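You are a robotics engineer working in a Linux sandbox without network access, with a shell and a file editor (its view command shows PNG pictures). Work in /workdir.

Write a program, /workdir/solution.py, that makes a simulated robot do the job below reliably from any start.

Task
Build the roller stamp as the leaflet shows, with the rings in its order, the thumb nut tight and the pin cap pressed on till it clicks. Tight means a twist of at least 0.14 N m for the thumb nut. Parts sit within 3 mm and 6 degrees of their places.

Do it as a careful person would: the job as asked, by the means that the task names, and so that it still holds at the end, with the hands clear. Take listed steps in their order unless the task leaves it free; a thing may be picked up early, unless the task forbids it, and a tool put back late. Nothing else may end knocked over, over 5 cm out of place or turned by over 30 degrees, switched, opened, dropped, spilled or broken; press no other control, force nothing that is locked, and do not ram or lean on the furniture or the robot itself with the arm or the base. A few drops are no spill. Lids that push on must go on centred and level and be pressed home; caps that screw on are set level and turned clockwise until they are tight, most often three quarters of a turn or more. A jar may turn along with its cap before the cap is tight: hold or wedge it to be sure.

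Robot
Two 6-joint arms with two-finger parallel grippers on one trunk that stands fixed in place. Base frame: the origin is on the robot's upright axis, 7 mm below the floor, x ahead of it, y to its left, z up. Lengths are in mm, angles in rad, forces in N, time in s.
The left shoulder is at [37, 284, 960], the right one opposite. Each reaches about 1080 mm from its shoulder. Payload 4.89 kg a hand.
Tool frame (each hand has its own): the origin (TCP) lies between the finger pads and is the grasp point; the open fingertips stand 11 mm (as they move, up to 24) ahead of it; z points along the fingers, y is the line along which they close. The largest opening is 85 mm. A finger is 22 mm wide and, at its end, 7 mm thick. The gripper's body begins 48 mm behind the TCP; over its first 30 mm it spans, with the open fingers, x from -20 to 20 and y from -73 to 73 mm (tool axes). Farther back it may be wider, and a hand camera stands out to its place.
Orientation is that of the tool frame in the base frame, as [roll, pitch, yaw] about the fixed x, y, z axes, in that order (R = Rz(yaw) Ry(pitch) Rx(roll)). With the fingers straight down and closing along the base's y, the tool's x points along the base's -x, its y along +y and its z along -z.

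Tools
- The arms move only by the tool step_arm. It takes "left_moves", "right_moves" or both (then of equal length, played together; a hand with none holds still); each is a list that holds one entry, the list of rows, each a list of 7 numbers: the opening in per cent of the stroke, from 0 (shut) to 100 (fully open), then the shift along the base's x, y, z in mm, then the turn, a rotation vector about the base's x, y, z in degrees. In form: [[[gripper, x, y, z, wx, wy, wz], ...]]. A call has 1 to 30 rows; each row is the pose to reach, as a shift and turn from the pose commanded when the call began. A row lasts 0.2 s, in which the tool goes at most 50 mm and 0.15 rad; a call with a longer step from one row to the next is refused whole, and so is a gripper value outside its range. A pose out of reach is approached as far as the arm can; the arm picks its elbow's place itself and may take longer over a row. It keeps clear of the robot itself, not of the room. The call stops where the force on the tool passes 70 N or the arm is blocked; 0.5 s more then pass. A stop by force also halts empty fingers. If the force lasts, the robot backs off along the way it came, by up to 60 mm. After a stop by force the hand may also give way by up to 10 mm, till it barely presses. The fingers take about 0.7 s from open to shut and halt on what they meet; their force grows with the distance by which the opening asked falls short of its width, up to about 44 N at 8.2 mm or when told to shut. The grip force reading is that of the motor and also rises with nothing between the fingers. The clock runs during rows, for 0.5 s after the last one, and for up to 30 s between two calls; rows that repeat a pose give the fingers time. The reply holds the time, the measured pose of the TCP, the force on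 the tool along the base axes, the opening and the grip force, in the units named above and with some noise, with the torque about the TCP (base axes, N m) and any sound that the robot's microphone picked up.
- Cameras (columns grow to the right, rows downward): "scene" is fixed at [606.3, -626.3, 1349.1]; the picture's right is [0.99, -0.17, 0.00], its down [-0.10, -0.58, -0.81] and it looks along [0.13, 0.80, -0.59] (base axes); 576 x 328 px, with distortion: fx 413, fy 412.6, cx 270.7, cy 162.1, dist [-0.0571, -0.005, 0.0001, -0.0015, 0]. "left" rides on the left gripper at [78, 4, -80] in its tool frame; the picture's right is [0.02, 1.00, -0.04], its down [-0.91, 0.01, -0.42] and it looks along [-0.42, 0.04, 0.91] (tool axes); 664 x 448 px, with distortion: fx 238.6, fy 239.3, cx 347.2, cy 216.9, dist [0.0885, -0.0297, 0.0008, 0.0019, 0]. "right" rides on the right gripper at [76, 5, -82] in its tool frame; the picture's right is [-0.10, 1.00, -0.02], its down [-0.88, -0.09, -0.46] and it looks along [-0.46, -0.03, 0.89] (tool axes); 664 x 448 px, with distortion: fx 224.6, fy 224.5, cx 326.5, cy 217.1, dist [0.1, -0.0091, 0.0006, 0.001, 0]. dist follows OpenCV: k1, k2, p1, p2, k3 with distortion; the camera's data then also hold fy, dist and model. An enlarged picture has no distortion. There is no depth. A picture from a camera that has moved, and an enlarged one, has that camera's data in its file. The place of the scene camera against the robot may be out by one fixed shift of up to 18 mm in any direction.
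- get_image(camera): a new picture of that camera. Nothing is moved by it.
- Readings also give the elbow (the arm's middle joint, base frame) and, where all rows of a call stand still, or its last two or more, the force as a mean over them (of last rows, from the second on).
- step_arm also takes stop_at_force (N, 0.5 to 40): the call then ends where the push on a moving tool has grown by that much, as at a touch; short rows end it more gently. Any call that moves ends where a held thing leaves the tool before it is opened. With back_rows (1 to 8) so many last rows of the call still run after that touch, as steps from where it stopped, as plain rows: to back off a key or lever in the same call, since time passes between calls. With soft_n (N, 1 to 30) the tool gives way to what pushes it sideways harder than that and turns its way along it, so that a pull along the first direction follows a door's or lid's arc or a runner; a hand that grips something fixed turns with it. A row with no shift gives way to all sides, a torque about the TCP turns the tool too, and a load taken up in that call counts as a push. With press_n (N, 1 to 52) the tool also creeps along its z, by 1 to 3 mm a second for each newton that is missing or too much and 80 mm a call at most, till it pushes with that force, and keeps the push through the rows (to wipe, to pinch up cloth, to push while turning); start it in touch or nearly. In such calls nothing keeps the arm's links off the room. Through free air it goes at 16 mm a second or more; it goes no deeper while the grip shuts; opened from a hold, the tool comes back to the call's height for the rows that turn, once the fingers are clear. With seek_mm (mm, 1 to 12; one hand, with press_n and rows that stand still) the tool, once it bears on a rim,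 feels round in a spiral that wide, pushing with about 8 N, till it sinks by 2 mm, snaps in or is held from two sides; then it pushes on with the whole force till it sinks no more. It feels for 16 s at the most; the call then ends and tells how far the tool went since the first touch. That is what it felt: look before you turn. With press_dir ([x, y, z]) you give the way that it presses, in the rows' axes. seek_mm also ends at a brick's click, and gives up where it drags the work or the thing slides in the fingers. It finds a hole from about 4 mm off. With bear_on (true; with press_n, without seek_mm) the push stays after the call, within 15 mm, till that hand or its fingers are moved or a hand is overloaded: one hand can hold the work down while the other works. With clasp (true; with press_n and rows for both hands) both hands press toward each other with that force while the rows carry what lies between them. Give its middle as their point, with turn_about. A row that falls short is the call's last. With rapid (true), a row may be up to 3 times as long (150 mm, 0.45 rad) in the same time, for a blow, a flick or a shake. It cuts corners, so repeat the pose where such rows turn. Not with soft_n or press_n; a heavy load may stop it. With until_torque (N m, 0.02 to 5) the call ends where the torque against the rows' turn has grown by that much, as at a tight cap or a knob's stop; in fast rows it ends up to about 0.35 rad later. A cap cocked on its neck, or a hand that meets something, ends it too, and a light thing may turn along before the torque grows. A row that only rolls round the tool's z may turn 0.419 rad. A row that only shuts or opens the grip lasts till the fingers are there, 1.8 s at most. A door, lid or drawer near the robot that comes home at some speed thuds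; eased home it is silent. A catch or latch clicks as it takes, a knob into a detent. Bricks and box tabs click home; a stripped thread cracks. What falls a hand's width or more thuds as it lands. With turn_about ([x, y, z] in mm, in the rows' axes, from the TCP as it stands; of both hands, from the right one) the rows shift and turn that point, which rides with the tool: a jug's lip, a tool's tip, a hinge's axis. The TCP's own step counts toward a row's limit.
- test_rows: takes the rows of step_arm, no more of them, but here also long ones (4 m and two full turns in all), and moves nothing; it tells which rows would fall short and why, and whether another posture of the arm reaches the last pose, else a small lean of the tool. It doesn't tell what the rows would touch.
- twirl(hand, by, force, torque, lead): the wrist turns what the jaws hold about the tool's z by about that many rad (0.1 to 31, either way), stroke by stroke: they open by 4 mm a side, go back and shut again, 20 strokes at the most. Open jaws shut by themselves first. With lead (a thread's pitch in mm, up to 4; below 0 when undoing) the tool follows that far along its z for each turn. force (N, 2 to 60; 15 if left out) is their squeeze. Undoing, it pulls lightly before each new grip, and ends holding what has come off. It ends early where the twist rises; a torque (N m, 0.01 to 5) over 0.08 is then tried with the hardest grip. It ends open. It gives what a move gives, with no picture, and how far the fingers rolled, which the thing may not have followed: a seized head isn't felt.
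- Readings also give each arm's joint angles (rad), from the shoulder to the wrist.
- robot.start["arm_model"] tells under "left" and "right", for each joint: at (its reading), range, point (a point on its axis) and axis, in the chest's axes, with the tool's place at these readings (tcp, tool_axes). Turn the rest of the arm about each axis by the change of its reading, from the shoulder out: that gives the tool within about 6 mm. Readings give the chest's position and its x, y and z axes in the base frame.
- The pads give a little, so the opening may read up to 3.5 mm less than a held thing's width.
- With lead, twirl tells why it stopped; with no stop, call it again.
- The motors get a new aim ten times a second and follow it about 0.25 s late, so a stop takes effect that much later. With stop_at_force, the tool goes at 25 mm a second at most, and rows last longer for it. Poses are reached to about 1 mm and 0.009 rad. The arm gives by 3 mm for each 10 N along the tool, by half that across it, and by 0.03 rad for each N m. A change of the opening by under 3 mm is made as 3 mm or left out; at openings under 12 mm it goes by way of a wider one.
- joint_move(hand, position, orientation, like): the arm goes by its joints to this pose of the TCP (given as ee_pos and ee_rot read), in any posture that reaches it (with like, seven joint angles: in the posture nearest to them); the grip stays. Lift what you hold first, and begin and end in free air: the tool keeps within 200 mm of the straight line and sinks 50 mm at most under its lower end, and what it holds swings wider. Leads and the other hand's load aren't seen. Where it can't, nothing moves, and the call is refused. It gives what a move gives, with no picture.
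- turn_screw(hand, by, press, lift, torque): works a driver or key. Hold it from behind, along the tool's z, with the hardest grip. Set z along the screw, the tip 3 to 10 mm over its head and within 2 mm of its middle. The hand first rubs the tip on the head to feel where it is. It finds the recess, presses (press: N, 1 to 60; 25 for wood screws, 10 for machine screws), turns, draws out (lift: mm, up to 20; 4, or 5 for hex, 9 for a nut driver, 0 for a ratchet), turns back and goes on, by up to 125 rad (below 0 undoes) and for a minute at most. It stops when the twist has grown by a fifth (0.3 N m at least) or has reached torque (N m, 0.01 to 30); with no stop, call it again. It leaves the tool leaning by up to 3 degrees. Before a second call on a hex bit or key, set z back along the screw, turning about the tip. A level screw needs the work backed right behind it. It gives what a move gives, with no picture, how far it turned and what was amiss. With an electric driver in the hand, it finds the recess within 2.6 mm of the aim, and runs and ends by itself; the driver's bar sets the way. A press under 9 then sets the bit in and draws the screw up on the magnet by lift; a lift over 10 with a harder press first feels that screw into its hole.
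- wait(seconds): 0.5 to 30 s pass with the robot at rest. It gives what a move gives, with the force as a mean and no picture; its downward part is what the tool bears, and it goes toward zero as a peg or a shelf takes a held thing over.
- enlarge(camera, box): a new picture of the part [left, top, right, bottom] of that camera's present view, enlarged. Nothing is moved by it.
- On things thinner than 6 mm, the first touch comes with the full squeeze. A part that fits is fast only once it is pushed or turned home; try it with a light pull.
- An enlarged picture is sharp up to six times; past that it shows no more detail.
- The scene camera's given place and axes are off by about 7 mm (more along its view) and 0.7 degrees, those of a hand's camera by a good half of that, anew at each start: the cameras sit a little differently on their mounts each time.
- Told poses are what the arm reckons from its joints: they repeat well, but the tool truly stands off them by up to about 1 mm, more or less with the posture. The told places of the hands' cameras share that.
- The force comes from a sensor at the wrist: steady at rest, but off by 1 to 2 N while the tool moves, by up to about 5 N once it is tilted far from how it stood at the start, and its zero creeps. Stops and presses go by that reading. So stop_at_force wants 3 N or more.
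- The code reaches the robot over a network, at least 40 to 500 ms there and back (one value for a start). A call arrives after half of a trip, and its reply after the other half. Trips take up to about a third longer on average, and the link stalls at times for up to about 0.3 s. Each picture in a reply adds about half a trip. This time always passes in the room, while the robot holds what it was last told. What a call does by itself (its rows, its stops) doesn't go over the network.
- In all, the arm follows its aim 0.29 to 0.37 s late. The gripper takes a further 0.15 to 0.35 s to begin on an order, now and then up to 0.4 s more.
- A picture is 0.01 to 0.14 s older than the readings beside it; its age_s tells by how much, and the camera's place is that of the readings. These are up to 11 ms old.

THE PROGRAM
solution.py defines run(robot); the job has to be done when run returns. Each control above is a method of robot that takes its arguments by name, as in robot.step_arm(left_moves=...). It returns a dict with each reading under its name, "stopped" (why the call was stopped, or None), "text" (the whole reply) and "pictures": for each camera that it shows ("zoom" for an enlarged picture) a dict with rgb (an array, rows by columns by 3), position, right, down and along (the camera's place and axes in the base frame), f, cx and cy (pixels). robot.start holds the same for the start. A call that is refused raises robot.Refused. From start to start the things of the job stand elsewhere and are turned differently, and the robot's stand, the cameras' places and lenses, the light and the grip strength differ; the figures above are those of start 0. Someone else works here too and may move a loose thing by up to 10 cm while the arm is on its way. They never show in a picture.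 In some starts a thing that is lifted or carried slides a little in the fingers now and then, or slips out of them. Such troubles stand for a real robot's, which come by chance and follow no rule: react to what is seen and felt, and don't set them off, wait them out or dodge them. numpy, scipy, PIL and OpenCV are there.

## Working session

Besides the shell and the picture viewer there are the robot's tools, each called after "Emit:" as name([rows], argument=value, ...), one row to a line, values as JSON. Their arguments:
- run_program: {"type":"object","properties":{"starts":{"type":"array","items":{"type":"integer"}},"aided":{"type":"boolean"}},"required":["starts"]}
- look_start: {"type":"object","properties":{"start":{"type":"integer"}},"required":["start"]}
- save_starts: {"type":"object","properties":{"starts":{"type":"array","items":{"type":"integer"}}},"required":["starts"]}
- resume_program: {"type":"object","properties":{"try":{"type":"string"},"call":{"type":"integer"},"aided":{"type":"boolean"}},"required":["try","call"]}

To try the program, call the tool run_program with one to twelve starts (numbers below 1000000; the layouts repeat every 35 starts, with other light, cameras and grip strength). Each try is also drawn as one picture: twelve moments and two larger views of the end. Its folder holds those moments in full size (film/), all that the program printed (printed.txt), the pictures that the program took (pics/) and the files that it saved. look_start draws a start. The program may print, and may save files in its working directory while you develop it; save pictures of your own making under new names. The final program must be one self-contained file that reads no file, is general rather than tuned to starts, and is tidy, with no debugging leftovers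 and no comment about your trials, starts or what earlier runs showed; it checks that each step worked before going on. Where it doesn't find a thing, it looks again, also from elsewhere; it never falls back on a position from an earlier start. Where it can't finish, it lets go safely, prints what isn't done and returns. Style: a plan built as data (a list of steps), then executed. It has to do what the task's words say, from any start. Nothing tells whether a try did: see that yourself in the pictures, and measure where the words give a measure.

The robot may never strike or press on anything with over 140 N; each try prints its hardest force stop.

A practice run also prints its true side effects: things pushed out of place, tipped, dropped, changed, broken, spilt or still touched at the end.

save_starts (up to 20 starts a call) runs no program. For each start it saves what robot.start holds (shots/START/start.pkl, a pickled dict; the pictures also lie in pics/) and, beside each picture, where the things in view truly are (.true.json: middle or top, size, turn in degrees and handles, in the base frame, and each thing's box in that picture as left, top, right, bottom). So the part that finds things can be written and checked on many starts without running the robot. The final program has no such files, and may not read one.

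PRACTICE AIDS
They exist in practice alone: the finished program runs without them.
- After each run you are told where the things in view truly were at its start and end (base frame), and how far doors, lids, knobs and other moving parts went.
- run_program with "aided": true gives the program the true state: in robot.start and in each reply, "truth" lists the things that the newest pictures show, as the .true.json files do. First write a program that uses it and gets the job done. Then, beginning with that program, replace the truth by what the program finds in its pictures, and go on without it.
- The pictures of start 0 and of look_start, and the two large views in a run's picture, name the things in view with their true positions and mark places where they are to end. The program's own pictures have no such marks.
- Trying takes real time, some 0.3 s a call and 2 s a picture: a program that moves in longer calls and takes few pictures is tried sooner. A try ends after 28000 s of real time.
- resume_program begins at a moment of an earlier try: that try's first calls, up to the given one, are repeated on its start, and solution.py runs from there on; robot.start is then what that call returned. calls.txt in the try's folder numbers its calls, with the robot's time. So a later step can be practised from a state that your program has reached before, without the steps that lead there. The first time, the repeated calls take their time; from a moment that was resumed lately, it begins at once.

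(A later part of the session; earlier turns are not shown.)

```bash
cd /workdir && cat src/60_survey* src/62_strays* src/65_leaflet* src/70_room*
```

```text
# ------------------------------------------------------------------------- surveying the table

CELL = 3.0
GRID_X, GRID_Y = np.arange(420, 1200, CELL), np.arange(-600, 600, CELL)
GRID = np.stack(np.meshgrid(GRID_X, GRID_Y, [0.0], indexing="ij"), -1)[:, :, 0]
LEVELS = np.arange(0.0, 260.0, 6.0)


def cells_of(points):
    """Grid indices of points; those beyond the grid get its nearest cell."""
    cells = np.round((points[..., :2] - GRID[0, 0, :2]) / CELL).astype(int)
    return np.clip(cells[..., 0], 0, len(GRID_X) - 1), np.clip(cells[..., 1], 0, len(GRID_Y) - 1)


def tints(rgb):
    """Lightness, redness and blueness, as logarithms: shade and colour cast only add to them."""
    logs = np.log(rgb + 6)
    return np.stack([logs.mean(-1), logs[..., 0] - logs[..., 1], logs[..., 2] - logs[..., 1]], -1)


def sort_colours(view):
    """Sorts a view's pixels by colour, measured against the table top: the commonest green in it."""
    shades = tints(view.rgb)
    fingers = view.silhouette([view.gripper], 4)
    pool = shades[::3, ::3][~fingers[::3, ::3]]
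    pool = pool[pool[:, 1] < np.percentile(pool[:, 1], 12) + 0.06]
    light, red, blue = np.moveaxis(shades - np.median(pool, axis=0), -1, 0)
    grey = (red > 0.05) & (red < 0.38) & (blue > -0.04) & (blue < 0.4) & (2 * red + blue > 0.22)
    view.colours = {
        "open": ~fingers,
        "table": (np.abs(red) < 0.1) & (np.abs(blue) < 0.14) & (np.abs(2 * red + blue) < 0.17) & (light > -1),
        "red": (red > 0.62) & (blue > 0.1 - red),
        "blue": (blue > 0.3) & (blue - red > 0.42),
        "yellow": (blue < -0.33) & (red > 0.05) & (red < 0.3 - blue / 2),
        "green": (red < -0.09) & (red + blue < -0.22),
        "white": grey & (light > -0.15),
        "grey": grey & (light < 0.45),
        "dark": grey & (light < 0.1),
    }
    view.colours["mixed"] = ~view.colours["table"]
    view.colours = {name: mask & ~fingers for name, mask in view.colours.items()}
    view.shades = {"white": np.clip(0.2 + light / 0.5, 0, 1), "dark": np.clip(-light / 0.65, 0, 1)}
    return view


def marked(view, mask, points):
    """The mask's value where the view shows each of the points; nothing for those out of view."""
    pixels = view.project(points)
    column, row = np.moveaxis(np.clip(np.round(pixels), 0, view.lens.size - 1).astype(int), -1, 0)
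    return mask[row, column] * view.lens.covers(pixels)


def colour_slice(views, colour, z):
    """For each cell, the share of the views that show this colour at that height."""
    votes = sum(marked(view, view.colours[colour], GRID + z * UP) * 1.0 for view in views)
    voters = sum(marked(view, view.colours["open"], GRID + z * UP) * 1.0 for view in views)
    return votes / np.maximum(voters, 2)


def rough_table_height(views):
    """The height at which the views best agree on where the bare top is."""
    heights = min(view.eye[2] for view in views) - np.arange(200, 550, 3.0)

    def agreement(z):
        points = GRID[::2, ::2] + z * UP
        shared = np.all([marked(view, view.colours["open"], points) for view in views], axis=0)
        maps = [marked(view, view.colours["table"], points).astype(np.float32) for view in views]
        details = [bare - cv2.GaussianBlur(bare, (0, 0), 2) for bare in maps]
        return sum((one * other)[ndimage.binary_erosion(shared, iterations=3)].sum()
                   for one, other in itertools.combinations(details, 2))

    return max(heights, key=agreement) - RING_HEIGHT / 2


def likeness(views, thing, colour, others=()):
    """How well the thing's silhouette covers the pixels of its colour around it, and no others."""
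    shares = []
    for view in views:
        if not view.lens.covers(view.project(thing.middle), 5):
            continue
        inside = view.silhouette([thing])
        around = view.silhouette([thing], 2 + int(6 * view.pixels_per_mm(thing.position)))
        hidden = view.silhouette(others, 1, within=np.linalg.norm(thing.middle - view.eye))
        around &= view.colours["open"] & ~hidden & (inside | ~view.silhouette(others, 1))
        if (inside & around).sum() > 0.6 * inside.sum():
            coloured, inside = view.colours[colour][around], inside[around]
            shares.append((coloured & inside).sum() / (coloured | inside).sum())
    return np.median(shares) if shares else 0.0


def footprint(thing, half=36):
    """The cells around the origin that the thing covers, seen from above."""
    mask = np.zeros((2 * half + 1,) * 2, np.uint8)
    for solid in thing.shape.solids:
        cells = np.round(8 * (thing.world(solid)[:, 1::-1] / CELL + half)).astype(np.int32)
        cv2.fillConvexPoly(mask, cv2.convexHull(cells), 1, shift=3)
    return mask > 0


def likely_places(views, kind, table, scale, count=4):
    """The part, upright, where a patch of its colour and outline lies amid bare table."""
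    coloured, bare = colour_slice(views, kind.colour, table + 6), colour_slice(views, "table", table)
    upright, matches = Thing(kind.shape, np.eye(4), scale), []
    things = [upright.centred(upright.middle * UP, spin(yaw)) for yaw in np.arange(0, max(kind.period, 1), 10)]
    for inside in map(footprint, things):
        around = ndimage.binary_dilation(inside, iterations=3) & ~inside
        matches.append(cv2.filter2D(coloured, -1, inside / inside.sum() - around / around.sum())
                       * (cv2.filter2D(bare, -1, around / around.sum()) > 0.3))
    match, which = np.max(matches, axis=0), np.argmax(matches, axis=0)
    peaks = map(tuple, np.argwhere((match == ndimage.maximum_filter(match, 9)) & (match > 0.2)))
    return [things[which[peak]].at(shifted(things[which[peak]].pose, GRID[peak] + table * UP))
            for peak in sorted(peaks, key=lambda peak: -match[peak])[:count]]


def neighbours(things, spot, radius=200.0):
    return [thing for thing in things if np.linalg.norm(thing.position - spot) < radius]


def sightings(views, kind, table, scale, others=(), slack=(5, 5, 1, 0, 0, 10)):
    """Scored matches for an upright part in the survey's views."""
    scored = []
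    for thing in likely_places(views, kind, table, scale):
        near = neighbours(others, thing.position, 140)
        if likeness(views, thing, kind.colour, near) > 0.25:
            for reach in (7.0, 4.0):
                thing = refine(views, thing, slack, near, reach)
            scored.append((likeness(views, thing, kind.colour, near) * support(views, thing, near), thing))
    return sorted(scored, key=lambda entry: -entry[0])


def overlap(one, other):
    """Whether the middle of either thing lies over or under the other."""
    return any(a.hides((b.middle - 200 * UP)[None], b.middle + 200 * UP, 2.0)[0] for a, b in ((one, other), (other, one)))


def find_parts(views, kinds, table, scale, others=()):
    """The parts that stand upright on the table; where two fit one spot, the better match takes it."""
    scored = [(score, name, thing) for name, kind in kinds.items()
              for score, thing in sightings(views, kind, table, scale, others)]
    found = {}
    for score, name, thing in sorted(scored, key=lambda entry: -entry[0]):
        if score > 0.25 and name not in found and not any(overlap(thing, other) for other in (*others, *found.values())):
            found[name] = thing
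    return found


def clutter_heights(views, table, things):
    """How high everything but these things may rise in each cell, and which cells lie on the table.

    A point is empty if some view shows the bare top behind it.
    """
    bare = []
    for view in views:
        labels, _ = ndimage.label(ndimage.binary_opening(view.colours["table"]))
        broad = (labels > 0) & (np.bincount(labels.ravel())[labels] > 1500)
        bare.append(broad | (view.silhouette(things, 3) & view.colours["open"]))
    heights = np.full(GRID.shape[:2], LEVELS[-1])
    for level in LEVELS[:24]:
        open_cells = heights > level
        points = GRID[open_cells] + (table + level) * UP
        empty = np.any([marked(view, mask, points) for view, mask in zip(views, bare)], axis=0)
        heights[open_cells] = np.where(empty, level, LEVELS[-1])
    heights = ndimage.grey_opening(ndimage.grey_closing(heights, size=5), size=2)
    labels, _ = ndimage.label(heights == 0)
    top = labels == 1 + np.bincount(labels.ravel(), minlength=2)[1:].argmax()
    hull = cv2.fillConvexPoly(np.zeros(top.shape, np.uint8), cv2.convexHull(np.argwhere(top)[:, ::-1]), 1) > 0
    heights = np.minimum(heights, np.maximum(102, 2.5 * CELL * ndimage.distance_transform_edt(~top)))
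    heights[np.cumsum(ndimage.binary_erosion(hull, iterations=2, border_value=1), axis=0) == 0] = 0
    return heights, hull


# ------------------------------------------------------------------ parts that have gone astray


def coloured_space(views, points, colour, masked):
    """For each point, how well the views agree that it has this colour; they have no say where they show a masked thing."""
    votes, voters = 0.0, 0.0
    for view in views:
        shown = view.colours["open"] & ~view.silhouette(masked, 1)
        votes = votes + marked(view, shown * view.colours[colour] * view.shades.get(colour, 1.0), points)
        voters = voters + marked(view, shown, points)
    return (votes / np.maximum(voters, 2)) ** 2


def lumps(points, filled, credible, size, count=4):
    """The points at which a lump of this size is filled, the most credible first."""
    blur = size / 4 / (points[1, 1, 1] - points[0, 0, 0])
    near, wide, believed = (ndimage.gaussian_filter(volume, sigma, mode="constant")
                            for volume, sigma in ((filled, blur), (filled, 2 * blur), (credible, blur)))
    weights = (near - wide) * (0.02 + (believed / (near + 1e-6)) ** 2)
    peaks = map(tuple, np.argwhere((weights == ndimage.maximum_filter(weights, 7)) & (weights > 0)))
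    return [points[peak] for peak in sorted(peaks, key=lambda peak: -weights[peak])[:count]]


def all_ways_up(kind):
    """Turns that point a part's axis in directions spread evenly over the sphere, or over its upper half."""
    for index, height in enumerate(np.arange(1, -0.1 if kind.reversible else -1, -0.005)):
        yield turn(np.degrees(np.arccos(height)) * spin(137.5 * index)[:, 0])


def collides(thing, table, others):
    """Whether the thing would have to lie partly inside the table or inside one of the others."""
    points = thing.middle + 0.8 * (thing.surface - thing.middle)
    return thing.corners[:, 2].min() < table - 4 or any(other.contains(points).mean() > 0.15 for other in others)


def any_way_up(close, views, kind, thing, table, others):
    """Fits a part that may lie in any way to an enlarged view and the survey's views; gives a score and the fit."""
    starts = placements(close, [thing.centred(thing.middle, axes) for axes in all_ways_up(kind)],
                        0.3 * thing.size + 4, thing.size / 40)
    starts = sorted(starts[:40], key=lambda start: -likeness(views, start, kind.colour, others))[:4] + starts[:6]
    starts += [] if kind.reversible else [start.reversed() for start in starts]
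    fits = [(0.0, 0.0, thing)]
    for start in starts:
        fit = refine([close, *views], start, (4, 4, 4, 10, 10, 10), others, reach=thing.size / 16)
        coloured = likeness(views, fit, kind.colour, others)
        fit = search(close, fit, 1.0, range(0, kind.period + 1, 5), others)
        fit, shown = best_fit(close, [fit], (4, 4, 4, 5, 5, 5), others, reach=1.0)
        if coloured > 0.3 and not collides(fit, table, others):
            evidence = (shown - 0.4) * np.sqrt(coloured * len(expected_edges(close, fit, others).points))
            fits.append((evidence, shown * np.sqrt(coloured), fit.reversed() if kind.reversible and fit.tilt > 90 else fit))
    return max(fits, key=lambda entry: entry[0])[1:]


# ------------------------------------------------------------------------- reading the leaflet


def printed_spots(views, colour, table):
    """The place and breadth of each patch of this colour that two views show well above the table."""
    patches = []
    for view in views:
        _, _, stats, middles = cv2.connectedComponentsWithStats(view.colours[colour].astype(np.uint8))
        patches.append([(view.rays(middle)[0], area) for middle, area in zip(middles[1:], stats[1:, 4]) if area > 15])
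    spots, eyes = [], np.array([view.eye for view in views])
    for (ray, area), (other_ray, other_area) in itertools.product(*patches):
        depths = np.linalg.lstsq(np.column_stack([ray, -other_ray]), eyes[1] - eyes[0], rcond=None)[0]
        ends = eyes + depths[:, None] * [ray, other_ray]
        point = ends.mean(0)
        breadths = np.sqrt([area, other_area]) / [view.pixels_per_mm(point) for view in views]
        if depths.min() > 100 and np.linalg.norm(ends[0] - ends[1]) < 8 and point[2] > table + 60:
            spots.append((point, breadths.min()))
    return sorted(spots, key=lambda spot: -spot[1])[:6]


def ring_order(views, table):
    """The rings' colours from the first to the last, or None.

    The leaflet has four panels a row, so the rings' panels, 3 to 6, end its first row and begin its second.
    """
    spots = {colour: printed_spots(views, colour, table) for colour in RING_COLOURS}
    best_breadth, best = 0.0, None
    for order in itertools.permutations(RING_COLOURS):
        for chosen in itertools.product(*(spots[colour] for colour in order)):
            (third, fourth, fifth, sixth), breadths = zip(*chosen)
            across = fourth - third
            pitch = np.linalg.norm(across)
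            if min(breadths) <= best_breadth or np.linalg.norm(sixth - fifth - across) > 0.15 * pitch:
                continue
            down = sixth + across - third
            if (across[1] < -0.8 * pitch and down[2] < -0.5 * pitch and np.linalg.norm(down) < 1.3 * pitch
                    and abs(down @ across) < 0.25 * pitch ** 2):
                best_breadth, best = min(breadths), order
    return best


# ---------------------------------------------------------------------- room to grip and to move

HOVER = 55.0  # above a grasp or a seat, for looking
OPEN_BY, EASE_BY, SQUEEZE = 20.0, 8.0, 9.0  # openings against a part's width: to take it, to let go, to hold it


class Terrain:
    """How high things rise over the table, as they are and grown by wider and wider margins."""

    def __init__(self, clutter, table, things, failures):
        heights, self.failures = clutter + table, failures
        for thing in things:
            points = thing.surface
            np.maximum.at(heights, cells_of(points), points[:, 2])
        self.layers = np.array([ndimage.maximum_filter(heights, size) for size in (1, 3, 5, 9)])

    def depths(self, points):
        """How deep the points sink into each layer."""
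        return np.maximum((self.layers[(slice(None), *cells_of(points))] - points[:, 2]).max(1), 0)

    def crowding(self, points):
        """0 for points that are well clear, up to about 100 for points inside something."""
        return np.tanh(self.depths(points) / 15) @ (60, 25, 10, 5)

    def failures_at(self, pose):
        """How often a grasp has failed at about this pose."""
        changes = [inverse(failure) @ pose for failure in self.failures]
        return sum(np.linalg.norm(change[:3, 3]) < 15 and np.linalg.norm(turn_vector(change[:3, :3])) < 25 for change in changes)


def tool_directions(kind, thing, tilts):
    """The tool's axes with which the pads close level on the part."""
    for closing in kind.faces @ thing.pose[:3, :3].T:
        if abs(closing[2]) <= min(np.pi / len(kind.faces), 0.5):
            yield from (tool_axes(heading(closing) - 90, tilt) for tilt in tilts)


def grasp_on(kind, thing, axes, final_up):
    """The tool's pose on a part: as deep as lets the fingertips clear its foot, both as it lies and as it is to lie.

    `final_up` is the direction in the part's frame that is to point up.
    """
    hold, local_axes = np.array(kind.hold, float), thing.pose[:3, :3].T @ axes

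    def depth(offset):
        limits = [kind.depth * thing.scale]
        for up in (thing.pose[2, :3], final_up):
            sideways, _, forward = up @ local_axes
            height = (hold @ up - (kind.shape.corners @ up).min()) * thing.scale
            limits.append((height - offset * sideways - 9 * abs(sideways) - 1.8) / max(-forward, 0.1))
        return min(limits)

    offset = max((0, -4, 4), key=lambda offset: depth(offset) - 0.1 * abs(offset))
    point = (offset, 0, fingertip(kind.width * thing.scale) - depth(offset))
    return pose_of(thing.world(hold) - axes @ point, axes)


def awkwardness(terrain, hand, pose, opening):
    """What speaks against putting the hand at this pose; infinite where it can't be done."""
    lean = np.linalg.norm(swing(-UP, pose[:3, 2]))
    if lean > 65 or abs(pose[2, 1]) > 0.1 or not hand.reaches(pose, shifted(pose, 100 * UP)):
        return np.inf
    stretch, roll = hand.posture(pose)
    strain = lean / 8 + abs(roll) / 50 + max(stretch - 700, 0) / 40
    return terrain.crowding(hand.bulk(pose, opening)) + 40 * terrain.failures_at(pose) + strain


@dataclass
class Transfer:
    cost: float
    hand: Hand
    kind: Kind
    thing: Thing
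    grasp: np.ndarray  # the tool's pose where it takes the part
    release: np.ndarray  # and where it lets go
    final_up: np.ndarray


def best_transfer(terrain, hands, kind, thing, targets, tilts=(0,), worst=60.0):
    """The easiest way to take a part to one of the targets, or None; each target comes with a cost, cheapest first."""
    best, options = None, None
    for cost, target in targets:
        if options is None:
            grasps = [grasp_on(kind, thing, axes, target[2, :3]) for axes in tool_directions(kind, thing, tilts)]
            options = [(awkwardness(terrain, hand, grasp, kind.width * thing.scale + OPEN_BY), hand, grasp)
                       for hand in hands for grasp in grasps]
            options.sort(key=lambda option: option[0])
        if cost + options[0][0] >= worst:
            break
        for taking, hand, grasp in options:
            if cost + taking >= worst:
                break
            release = target @ inverse(thing.pose) @ grasp
            leaving = awkwardness(terrain, hand, release, kind.width * thing.scale + EASE_BY)
            if cost + taking + leaving < worst:
                worst = cost + taking + leaving
                best = Transfer(worst, hand, kind, thing, grasp, release, target[2, :3])
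    return best
```

```bash
cd /workdir && cat src/80_bench* src/82_handling*
```

```text
# ------------------------------------------------------------------------------- the workbench

SEEN = 0.5  # the share of its edges that has to show for a part to count as seen


def surroundings(points, margin):
    return (np.reshape(points, (-1, 1, 3)) + margin * box((-1, 1), (-1, 1), (0,))).reshape(-1, 3)


class Bench:
    """Both hands, and what is known of the table and the parts."""

    def __init__(self, robot):
        self.hands = [Hand(robot, side) for side in ("left", "right")]
        self.kinds = dict(KINDS)  # the handle's grows with what is put on it
        self.loose = {}  # name: thing; a part that is neither here nor mounted is in a hand or astray
        self.mounted = {}  # name: pose on the handle
        self.taken = None  # the name of the part last taken, and the tool's pose then
        self.failures = []  # the tool's poses at grasps that came to nothing
        self.order = None  # the rings' colours
        self.table, self.scale = None, 1.0
        self.top, self.clutter = None, None  # maps of the table and of what else stands on it
        self.first_views, self.first_places = None, None
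        self.rounds = collections.Counter()

    def others(self, *names):
        return [thing for name, thing in self.loose.items() if name not in names]

    def terrain(self, *without):
        return Terrain(self.clutter, self.table, self.others(*without), self.failures)

    def width(self, name):
        return KINDS[name].width * self.scale

    def partner(self, hand):
        return next(other for other in self.hands if other is not hand)

    def nearest_hand(self, point):
        return min(self.hands, key=lambda hand: np.linalg.norm(hand.pose[:3, 3] - point))

    def on_handle(self, name):
        """The bare handle or a part on it."""
        return Thing(KINDS[name].shape, self.loose["handle"].pose @ self.mounted.get(name, np.eye(4)), self.scale)

    def stamp_without(self, name):
        return [self.on_handle(other) for other in ("handle", *self.mounted) if other != name]

    def note_mounted(self, name, post, height, yaw):
        handle, shape = self.loose["handle"], handle_shape()
        self.mounted[name] = pose_of(self.scale * np.array([post, 0, height]), spin(yaw - handle.yaw))
        for other, pose in self.mounted.items():
            shape.add(KINDS[other].shape, pose_of(pose[:3, 3] / self.scale, pose[:3, :3]))
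        self.kinds["handle"] = replace(KINDS["handle"], shape=shape, colour="mixed")
        self.loose["handle"] = replace(handle, shape=shape)

    def aside(self, purpose):
        """A shift that is different each time that one looks again for the same purpose."""
        count = self.rounds[purpose]
        self.rounds[purpose] += 1
        return 35 * (count > 0) * spin(130 * count)[:, 0]


# getting about


def park(hand):
    """Takes a hand up and to its own side."""
    goal = pose_of(hand.shoulder + (480, -30 * hand.sign, 70), tool_axes())
    hand.move(at_height(hand.pose, max(hand.pose[2, 3], goal[2, 3] - 130)), within=10.0)
    hand.move(goal, within=10.0)


def travel(bench, hand, goal):
    """Goes over whatever stands in the way, with the other hand out of it."""
    park(bench.partner(hand))
    terrain, height = bench.terrain(), goal[2, 3]
    for pose in [hand.pose, *hand.way(goal, stride=10.0)]:
        points = hand.bulk(pose, hand.opening)
        if hand.load:
            points = np.vstack([points, apply(pose, hand.load.surface)])
        height += terrain.depths(points + (height - pose[2, 3] - 12) * UP)[-1]
    hand.move(at_height(hand.pose, max(height, hand.pose[2, 3])))
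    hand.move(at_height(goal, height))
    if terrain.depths(points)[1] > 0 and hand.lower(height - goal[2, 3], force=5):
        raise Setback(f"something is in the way of the {hand.side} hand")
    hand.move(goal)


# looking over the table


def look_from(hand, place, tilt=0.0):
    """A view from a place on the left, or from its mirror image for the right hand."""
    hand.move(pose_of(place * (1, hand.sign, 1), tool_axes(0, tilt)), within=10.0)
    return sort_colours(hand.look())


def overview(bench, purpose):
    views, places = [], [(660, 290, 210), (815, 230, 210), (730, 50, 210)] + bench.aside(purpose) + bench.table * UP
    for hand in bench.hands:
        park(bench.partner(hand))
        park(hand)
        hand.set_grip(STROKE)
        views += [look_from(hand, place) for place in places]
    return views


def survey_table(bench):
    """Sets up the cameras, and finds the table's height, the kit's size and the parts."""
    views, aside = [], bench.aside("table")
    for hand in bench.hands:
        hand.set_grip(STROKE)
        views.append(look_from(hand, (680, 200, hand.shoulder[2] + 80) + aside))
        if calibrate(hand) < 0.75:
            raise Setback(f"the {hand.side} camera does not show its fingers clearly")
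    bench.table = rough_table_height(views)
    views = overview(bench, "parts")
    rings = [thing for colour in RING_COLOURS for score, thing in
             sightings(views, KINDS[colour + " ring"], bench.table, 1.0, slack=(5, 5, 15, 0, 0, 10, 10))[:1] if score > 0.4]
    if len(rings) < 2:
        raise Setback("the rings are not to be seen")
    bench.table, bench.scale = np.median([(ring.position[2], ring.scale) for ring in rings], axis=0)
    bench.loose = find_parts(views, KINDS, bench.table, bench.scale)
    bench.clutter, bench.top = clutter_heights(views, bench.table, bench.others())
    bench.first_views, bench.first_places = views, bench.others()


def read_leaflet(bench):
    views, place = [], (750, 80, bench.table + 320) + bench.aside("leaflet")
    for hand in reversed(bench.hands):
        park(bench.partner(hand))
        views.append(look_from(hand, place, tilt=48))
        park(hand)
    bench.order = ring_order(views, bench.table)
    if not bench.order:
        raise Setback("the leaflet can't be read")


def inspect(bench, views, name, spot):
    """Goes back to the view that shows a spot best, and enlarges it; gives a score and the part as it lies there."""
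    thing = Thing(KINDS[name].shape, np.eye(4), bench.scale).centred(spot, np.eye(3))
    others = neighbours(bench.others(name), spot)

    def drawback(view):
        hidden = [other.hides(thing.surface, view.eye, 0.0) for other in others]
        hidden.append(~marked(view, view.colours["open"], thing.surface))
        return abs(np.linalg.norm(swing(UP, view.eye - spot)) - 28) + 60 * np.any(hidden, axis=0).mean()

    views = sorted(views, key=drawback)[:4]
    hand = views[0].hand
    park(bench.partner(hand))
    hand.move(views[0].tool, within=10.0)
    close = hand.look_at(surroundings(thing.corners, thing.size / 2))
    return any_way_up(close, views, KINDS[name], thing, bench.table, others)


def stray_spots(bench, views, name):
    """Where a part may have gone: lumps of its colour that are new and rest on something, and then the posts."""
    colour, size = KINDS[name].colour, Thing(KINDS[name].shape, np.eye(4), bench.scale).size
    known = {**bench.loose, **{other: bench.on_handle(other) for other in bench.mounted}}
    points = GRID[:, :, None] + (bench.table + 4 + LEVELS[:17, None]) * UP
    filled = coloured_space(views, points, colour, [thing for other, thing in known.items() if KINDS[other].colour == colour])
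    before = ndimage.maximum_filter(coloured_space(bench.first_views, points, colour, bench.first_places), 3)
    ground = ndimage.maximum_filter(bench.terrain().layers[0], int(size / CELL)) * bench.top
    credible = np.maximum(filled - 1.5 * before, 0) * (points[..., 2] < ground[..., None] + size + 6)
    return [*lumps(points, filled, credible, size), *bench.loose["handle"].world(box(POST_TOP, (0,), (70, 45, 20)))]


def find_stray(bench, views, name):
    """Looks closer at each spot where the part may be, till it shows beyond doubt; else the best match counts."""
    best, terrain = 0.4, bench.terrain()
    for spot in stray_spots(bench, views, name):
        score, thing = inspect(bench, views, name, spot)
        if score > best and bench.top[cells_of(thing.middle)] and terrain.depths(thing.surface - 7 * UP)[1] > 0:
            best, bench.loose[name] = score, thing
        if best > 0.56:
            return


def find(bench, name):
    """Where a part is; if it has gone astray, the whole table is looked over anew."""
    if name not in bench.loose:
        views = overview(bench, name)
        bench.loose = {other: thing for other, thing in bench.loose.items()
                       if likeness(views, thing, bench.kinds[other].colour, bench.others(other)) > 0.25}
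        if "handle" not in bench.loose:
            bench.loose.update(find_parts(views, {"handle": bench.kinds["handle"]}, bench.table, bench.scale))
        if "handle" in bench.loose and name != "handle":
            find_stray(bench, views, name)
        bench.clutter, bench.top = clutter_heights(views, bench.table, bench.others())
    if name not in bench.loose:
        raise Setback(f"the {name} is not to be seen")
    return bench.loose[name]


# looking from close by


def look_closely(bench, hand, name, radius=12.0):
    """Brings a loose part's pose up to date from where the hand is."""
    thing, kind = bench.loose.pop(name), bench.kinds[name]
    others = neighbours(bench.others(), thing.position)
    view = hand.look_at(surroundings(thing.corners, radius))
    if name == "handle":
        thing = thing.at(pose_of((*thing.position[:2], bench.table), spin(thing.yaw)))
    span = {0: 0, 60: 30, 360: 10}[kind.period]
    starts = [thing, search(view, thing, radius, np.arange(-span, span + 1, 2), others)]
    thing, shown = best_fit(view, starts, (3, 3, 3, 4, 4, 5) if thing.tilt > 0.01 else (3, 3, 0.7, 0, 0, 5), others)
    if shown < SEEN * (0.8 if name == "handle" else 1):
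        raise Setback(f"the {name} is no longer where it was")
    bench.loose[name] = thing


def look_at_mounted(bench, hand, name, points=None, yaws=(0,), slack=(1, 1, 0.5, 0, 0, 3)):
    """The bare handle or a part on it, as an enlarged picture shows it."""
    thing, others = bench.on_handle(name), bench.stamp_without(name)
    view = hand.look_at(surroundings(thing.corners if points is None else thing.world(points), 6))
    thing, shown = best_fit(view, [thing, search(view, thing, 2.0, yaws, others)], slack, others, reach=1.0)
    if shown < 0.6 * SEEN:
        raise Setback(f"the {name} does not show clearly")
    return thing


def look_at_load(hand):
    """Brings the pose of the part in the fingers up to date, for it may have slid."""
    thing = hand.load
    view = hand.look_at(surroundings(apply(hand.pose, thing.corners), 8)).in_tool_frame()
    starts = [thing.at(shifted(thing.pose, slide)) for slide in box((0, -3, 3), (0,), (-3, 0, 3, 6))]
    thing, shown = best_fit(view, starts, (2, 0.3, 2, 0, 2, 2), reach=1.5)
    if shown < SEEN:
        raise Setback("the part does not sit properly in the fingers")
    hand.load = thing


# ------------------------------------------------------------------------------ handling parts

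EASY_REACH = 835.0  # from the shoulder, with the fingers straight down
UPRIGHT = 6.0  # the greatest tilt at which a part is taken straight to its seat
TILTS = (0, -10, 10, -20, 20, -30, 30, -40, 40, -50, -60)


def squared_up(kind, thing):
    """A part in the tool frame, after the pads have pushed it to their middle and turned it flat against them."""
    normal = max(kind.faces @ thing.pose[:3, :3].T, key=lambda normal: normal[1])
    turned = thing.at(pose_of(axes=turn(swing(normal, (0, 1, 0))) @ thing.pose[:3, :3]))
    return thing.at(shifted(turned.pose, thing.world(kind.hold) * (1, 0, 1) - turned.world(kind.hold)))


def pick_up(bench, name, transfer):
    hand, kind, closing = transfer.hand, transfer.kind, transfer.grasp[:3, 1]
    width, tilt = kind.width * bench.scale, -swing(-UP, transfer.grasp[:3, 2]) @ closing

    def grasp():
        axes = max(tool_directions(kind, bench.loose[name], [tilt]), key=lambda axes: axes[:, 1] @ closing,
                   default=transfer.grasp[:3, :3])
        return grasp_on(kind, bench.loose[name], axes, transfer.final_up)

    bench.loose[name] = transfer.thing
    bench.failures.append(transfer.grasp)
    hand.set_grip(width + OPEN_BY)
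    travel(bench, hand, shifted(transfer.grasp, HOVER * UP))
    look_closely(bench, hand, name)
    hand.move(shifted(grasp(), HOVER * UP), within=1.0)
    if hand.lower(hand.pose[2, 3] - grasp()[2, 3], force=5) and hand.pose[2, 3] > grasp()[2, 3] + 4:
        del bench.loose[name]
        raise Setback(f"something is in the way of taking the {name}")
    look_closely(bench, hand, name, radius=8.0)
    hand.move(grasp(), FINE)
    hand.set_grip(width - SQUEEZE)
    thing = bench.loose.pop(name)
    if abs(hand.opening - width) > 4:
        raise Setback(f"the fingers did not close on the {name}")
    hand.load = squared_up(kind, thing.at(inverse(hand.pose) @ thing.pose))
    hand.clicked, bench.taken = False, (name, hand.pose)
    bench.failures.pop()


def let_go(hand):
    hand.load = None
    hand.set_grip(hand.opening + EASE_BY)


def put_down(bench, hand, name, release):
    travel(bench, hand, shifted(release, 20 * UP))
    hand.lower(24, force=4, stride=1.0)
    bench.loose[name] = hand.load.at(hand.pose @ hand.load.pose)
    let_go(hand)
    hand.move(shifted(hand.pose, 40 * UP))


def free_places(bench, name, turns, cost):
    """Poses on the bare table for a part, in each of the turns; they come with their costs, cheapest first."""
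    thing, places = bench.loose[name], []
    room = CELL * ndimage.distance_transform_edt((bench.terrain(name).layers[0] < bench.table + 1) & bench.top)
    spots = GRID[::5, ::5][room[::5, ::5] > 20] + bench.table * UP
    for axes in turns:
        turned = thing.at(pose_of(axes=axes))
        gaps = room[cells_of(spots[:, None] + turned.surface[::7])].min(1)
        costs = cost(spots, axes) + 250 / np.clip(gaps, 1, 45) + np.linalg.norm(spots - thing.position, axis=1) / 30
        lift = -turned.corners[:, 2].min() * UP
        places += [(total, pose_of(spot + lift, axes)) for total, spot in zip(costs[gaps > 8], spots[gaps > 8])]
    return sorted(places, key=lambda place: place[0])[:1500]


def relocate(bench, name, ways):
    """Moves a part in the easiest of the ways: each is how to hold it, how it lies, and the places for it."""
    terrain, transfer = bench.terrain(name), None
    for kind, thing, places in ways:
        transfer = best_transfer(terrain, bench.hands, kind, thing, places, TILTS, transfer.cost if transfer else 300) or transfer
    if not transfer:
        del bench.loose[name]
        raise Setback(f"there is no way to take the {name}")
    pick_up(bench, name, transfer)
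    put_down(bench, transfer.hand, name, transfer.release)


def lay_ready(bench, name):
    """Sets a part down free and within easy reach.

    It is stood upright, or laid on its side if it was upside down; where there is no room for that, it is only moved.
    """
    thing, kind = bench.loose[name], KINDS[name]

    def places(up, surcharge=0):
        def cost(spots, axes):
            distances = np.min([hand.distance(spots) for hand in bench.hands], axis=0)
            return surcharge + np.maximum(distances - EASY_REACH + 30, 0) / 2 + 5 * (1 + axes[0, 2])

        lying = turn(swing(up, UP)) if up[2] > -0.999 else FINGERS_DOWN
        return free_places(bench, name, [spin(yaw) @ lying for yaw in range(0, 360, 30)], cost)

    ways = [(kind, thing, places(up)) for up in (faces(4) if thing.tilt > 135 else [UP])]
    if thing.tilt > 60 and kind.reversible:
        ways.append((kind, thing.reversed(), places(UP)))
    if thing.tilt > UPRIGHT:
        ways += [(hold, thing, places(thing.pose[2, :3], 40)) for hold in (kind, kind.by_its_ends())]
    relocate(bench, name, ways)


def brace(bench, handle):
    """The hand that steadies the handle by its grip while the other one turns the nut, and its pose."""
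    hand = max(bench.hands, key=lambda hand: -hand.sign * handle.pose[1, 0])
    return hand, grasp_on(replace(KINDS["handle"], hold=(-90, 0, 8)), handle, tool_axes(handle.yaw, 35), UP)


def unhandiness(bench, spots, axes):
    """How far the handle's posts would be out of easy reach, and how far its grip from pointing to one side."""
    posts = [spots + post * bench.scale * axes[:, 0] for post in POST_TOP]
    beyond = np.max([hand.distance(points) for hand in bench.hands for points in posts], axis=0) - EASY_REACH
    return np.maximum(beyond, 0) + 2 * max(abs(abs(heading(axes[:, 0])) - 72) - 28, 0)


def place_handle(bench):
    """Sees to it that both hands can work on the handle where it lies."""
    handle = find(bench, "handle")
    terrain = bench.terrain(*(name for name in KINDS if name not in ("ink roller", "pin cap")))

    def workable(pose, tolerance):
        return (unhandiness(bench, pose[:3, 3], pose[:3, :3]) < tolerance
                and awkwardness(terrain, *brace(bench, handle.at(pose)), bench.width("handle") + OPEN_BY) < tolerance + 5)

    if not workable(handle.pose, 40 if bench.mounted else 20):
        places = free_places(bench, "handle", [spin(yaw) for yaw in range(0, 360, 10)],
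                             lambda spots, axes: unhandiness(bench, spots, axes) + abs(wrap(heading(axes[:, 0]) - handle.yaw)) / 30)
        relocate(bench, "handle", [(bench.kinds["handle"], handle, (place for place in places if workable(place[1], 15)))])
        look_closely(bench, bench.nearest_hand(bench.loose["handle"].position), "handle")
```

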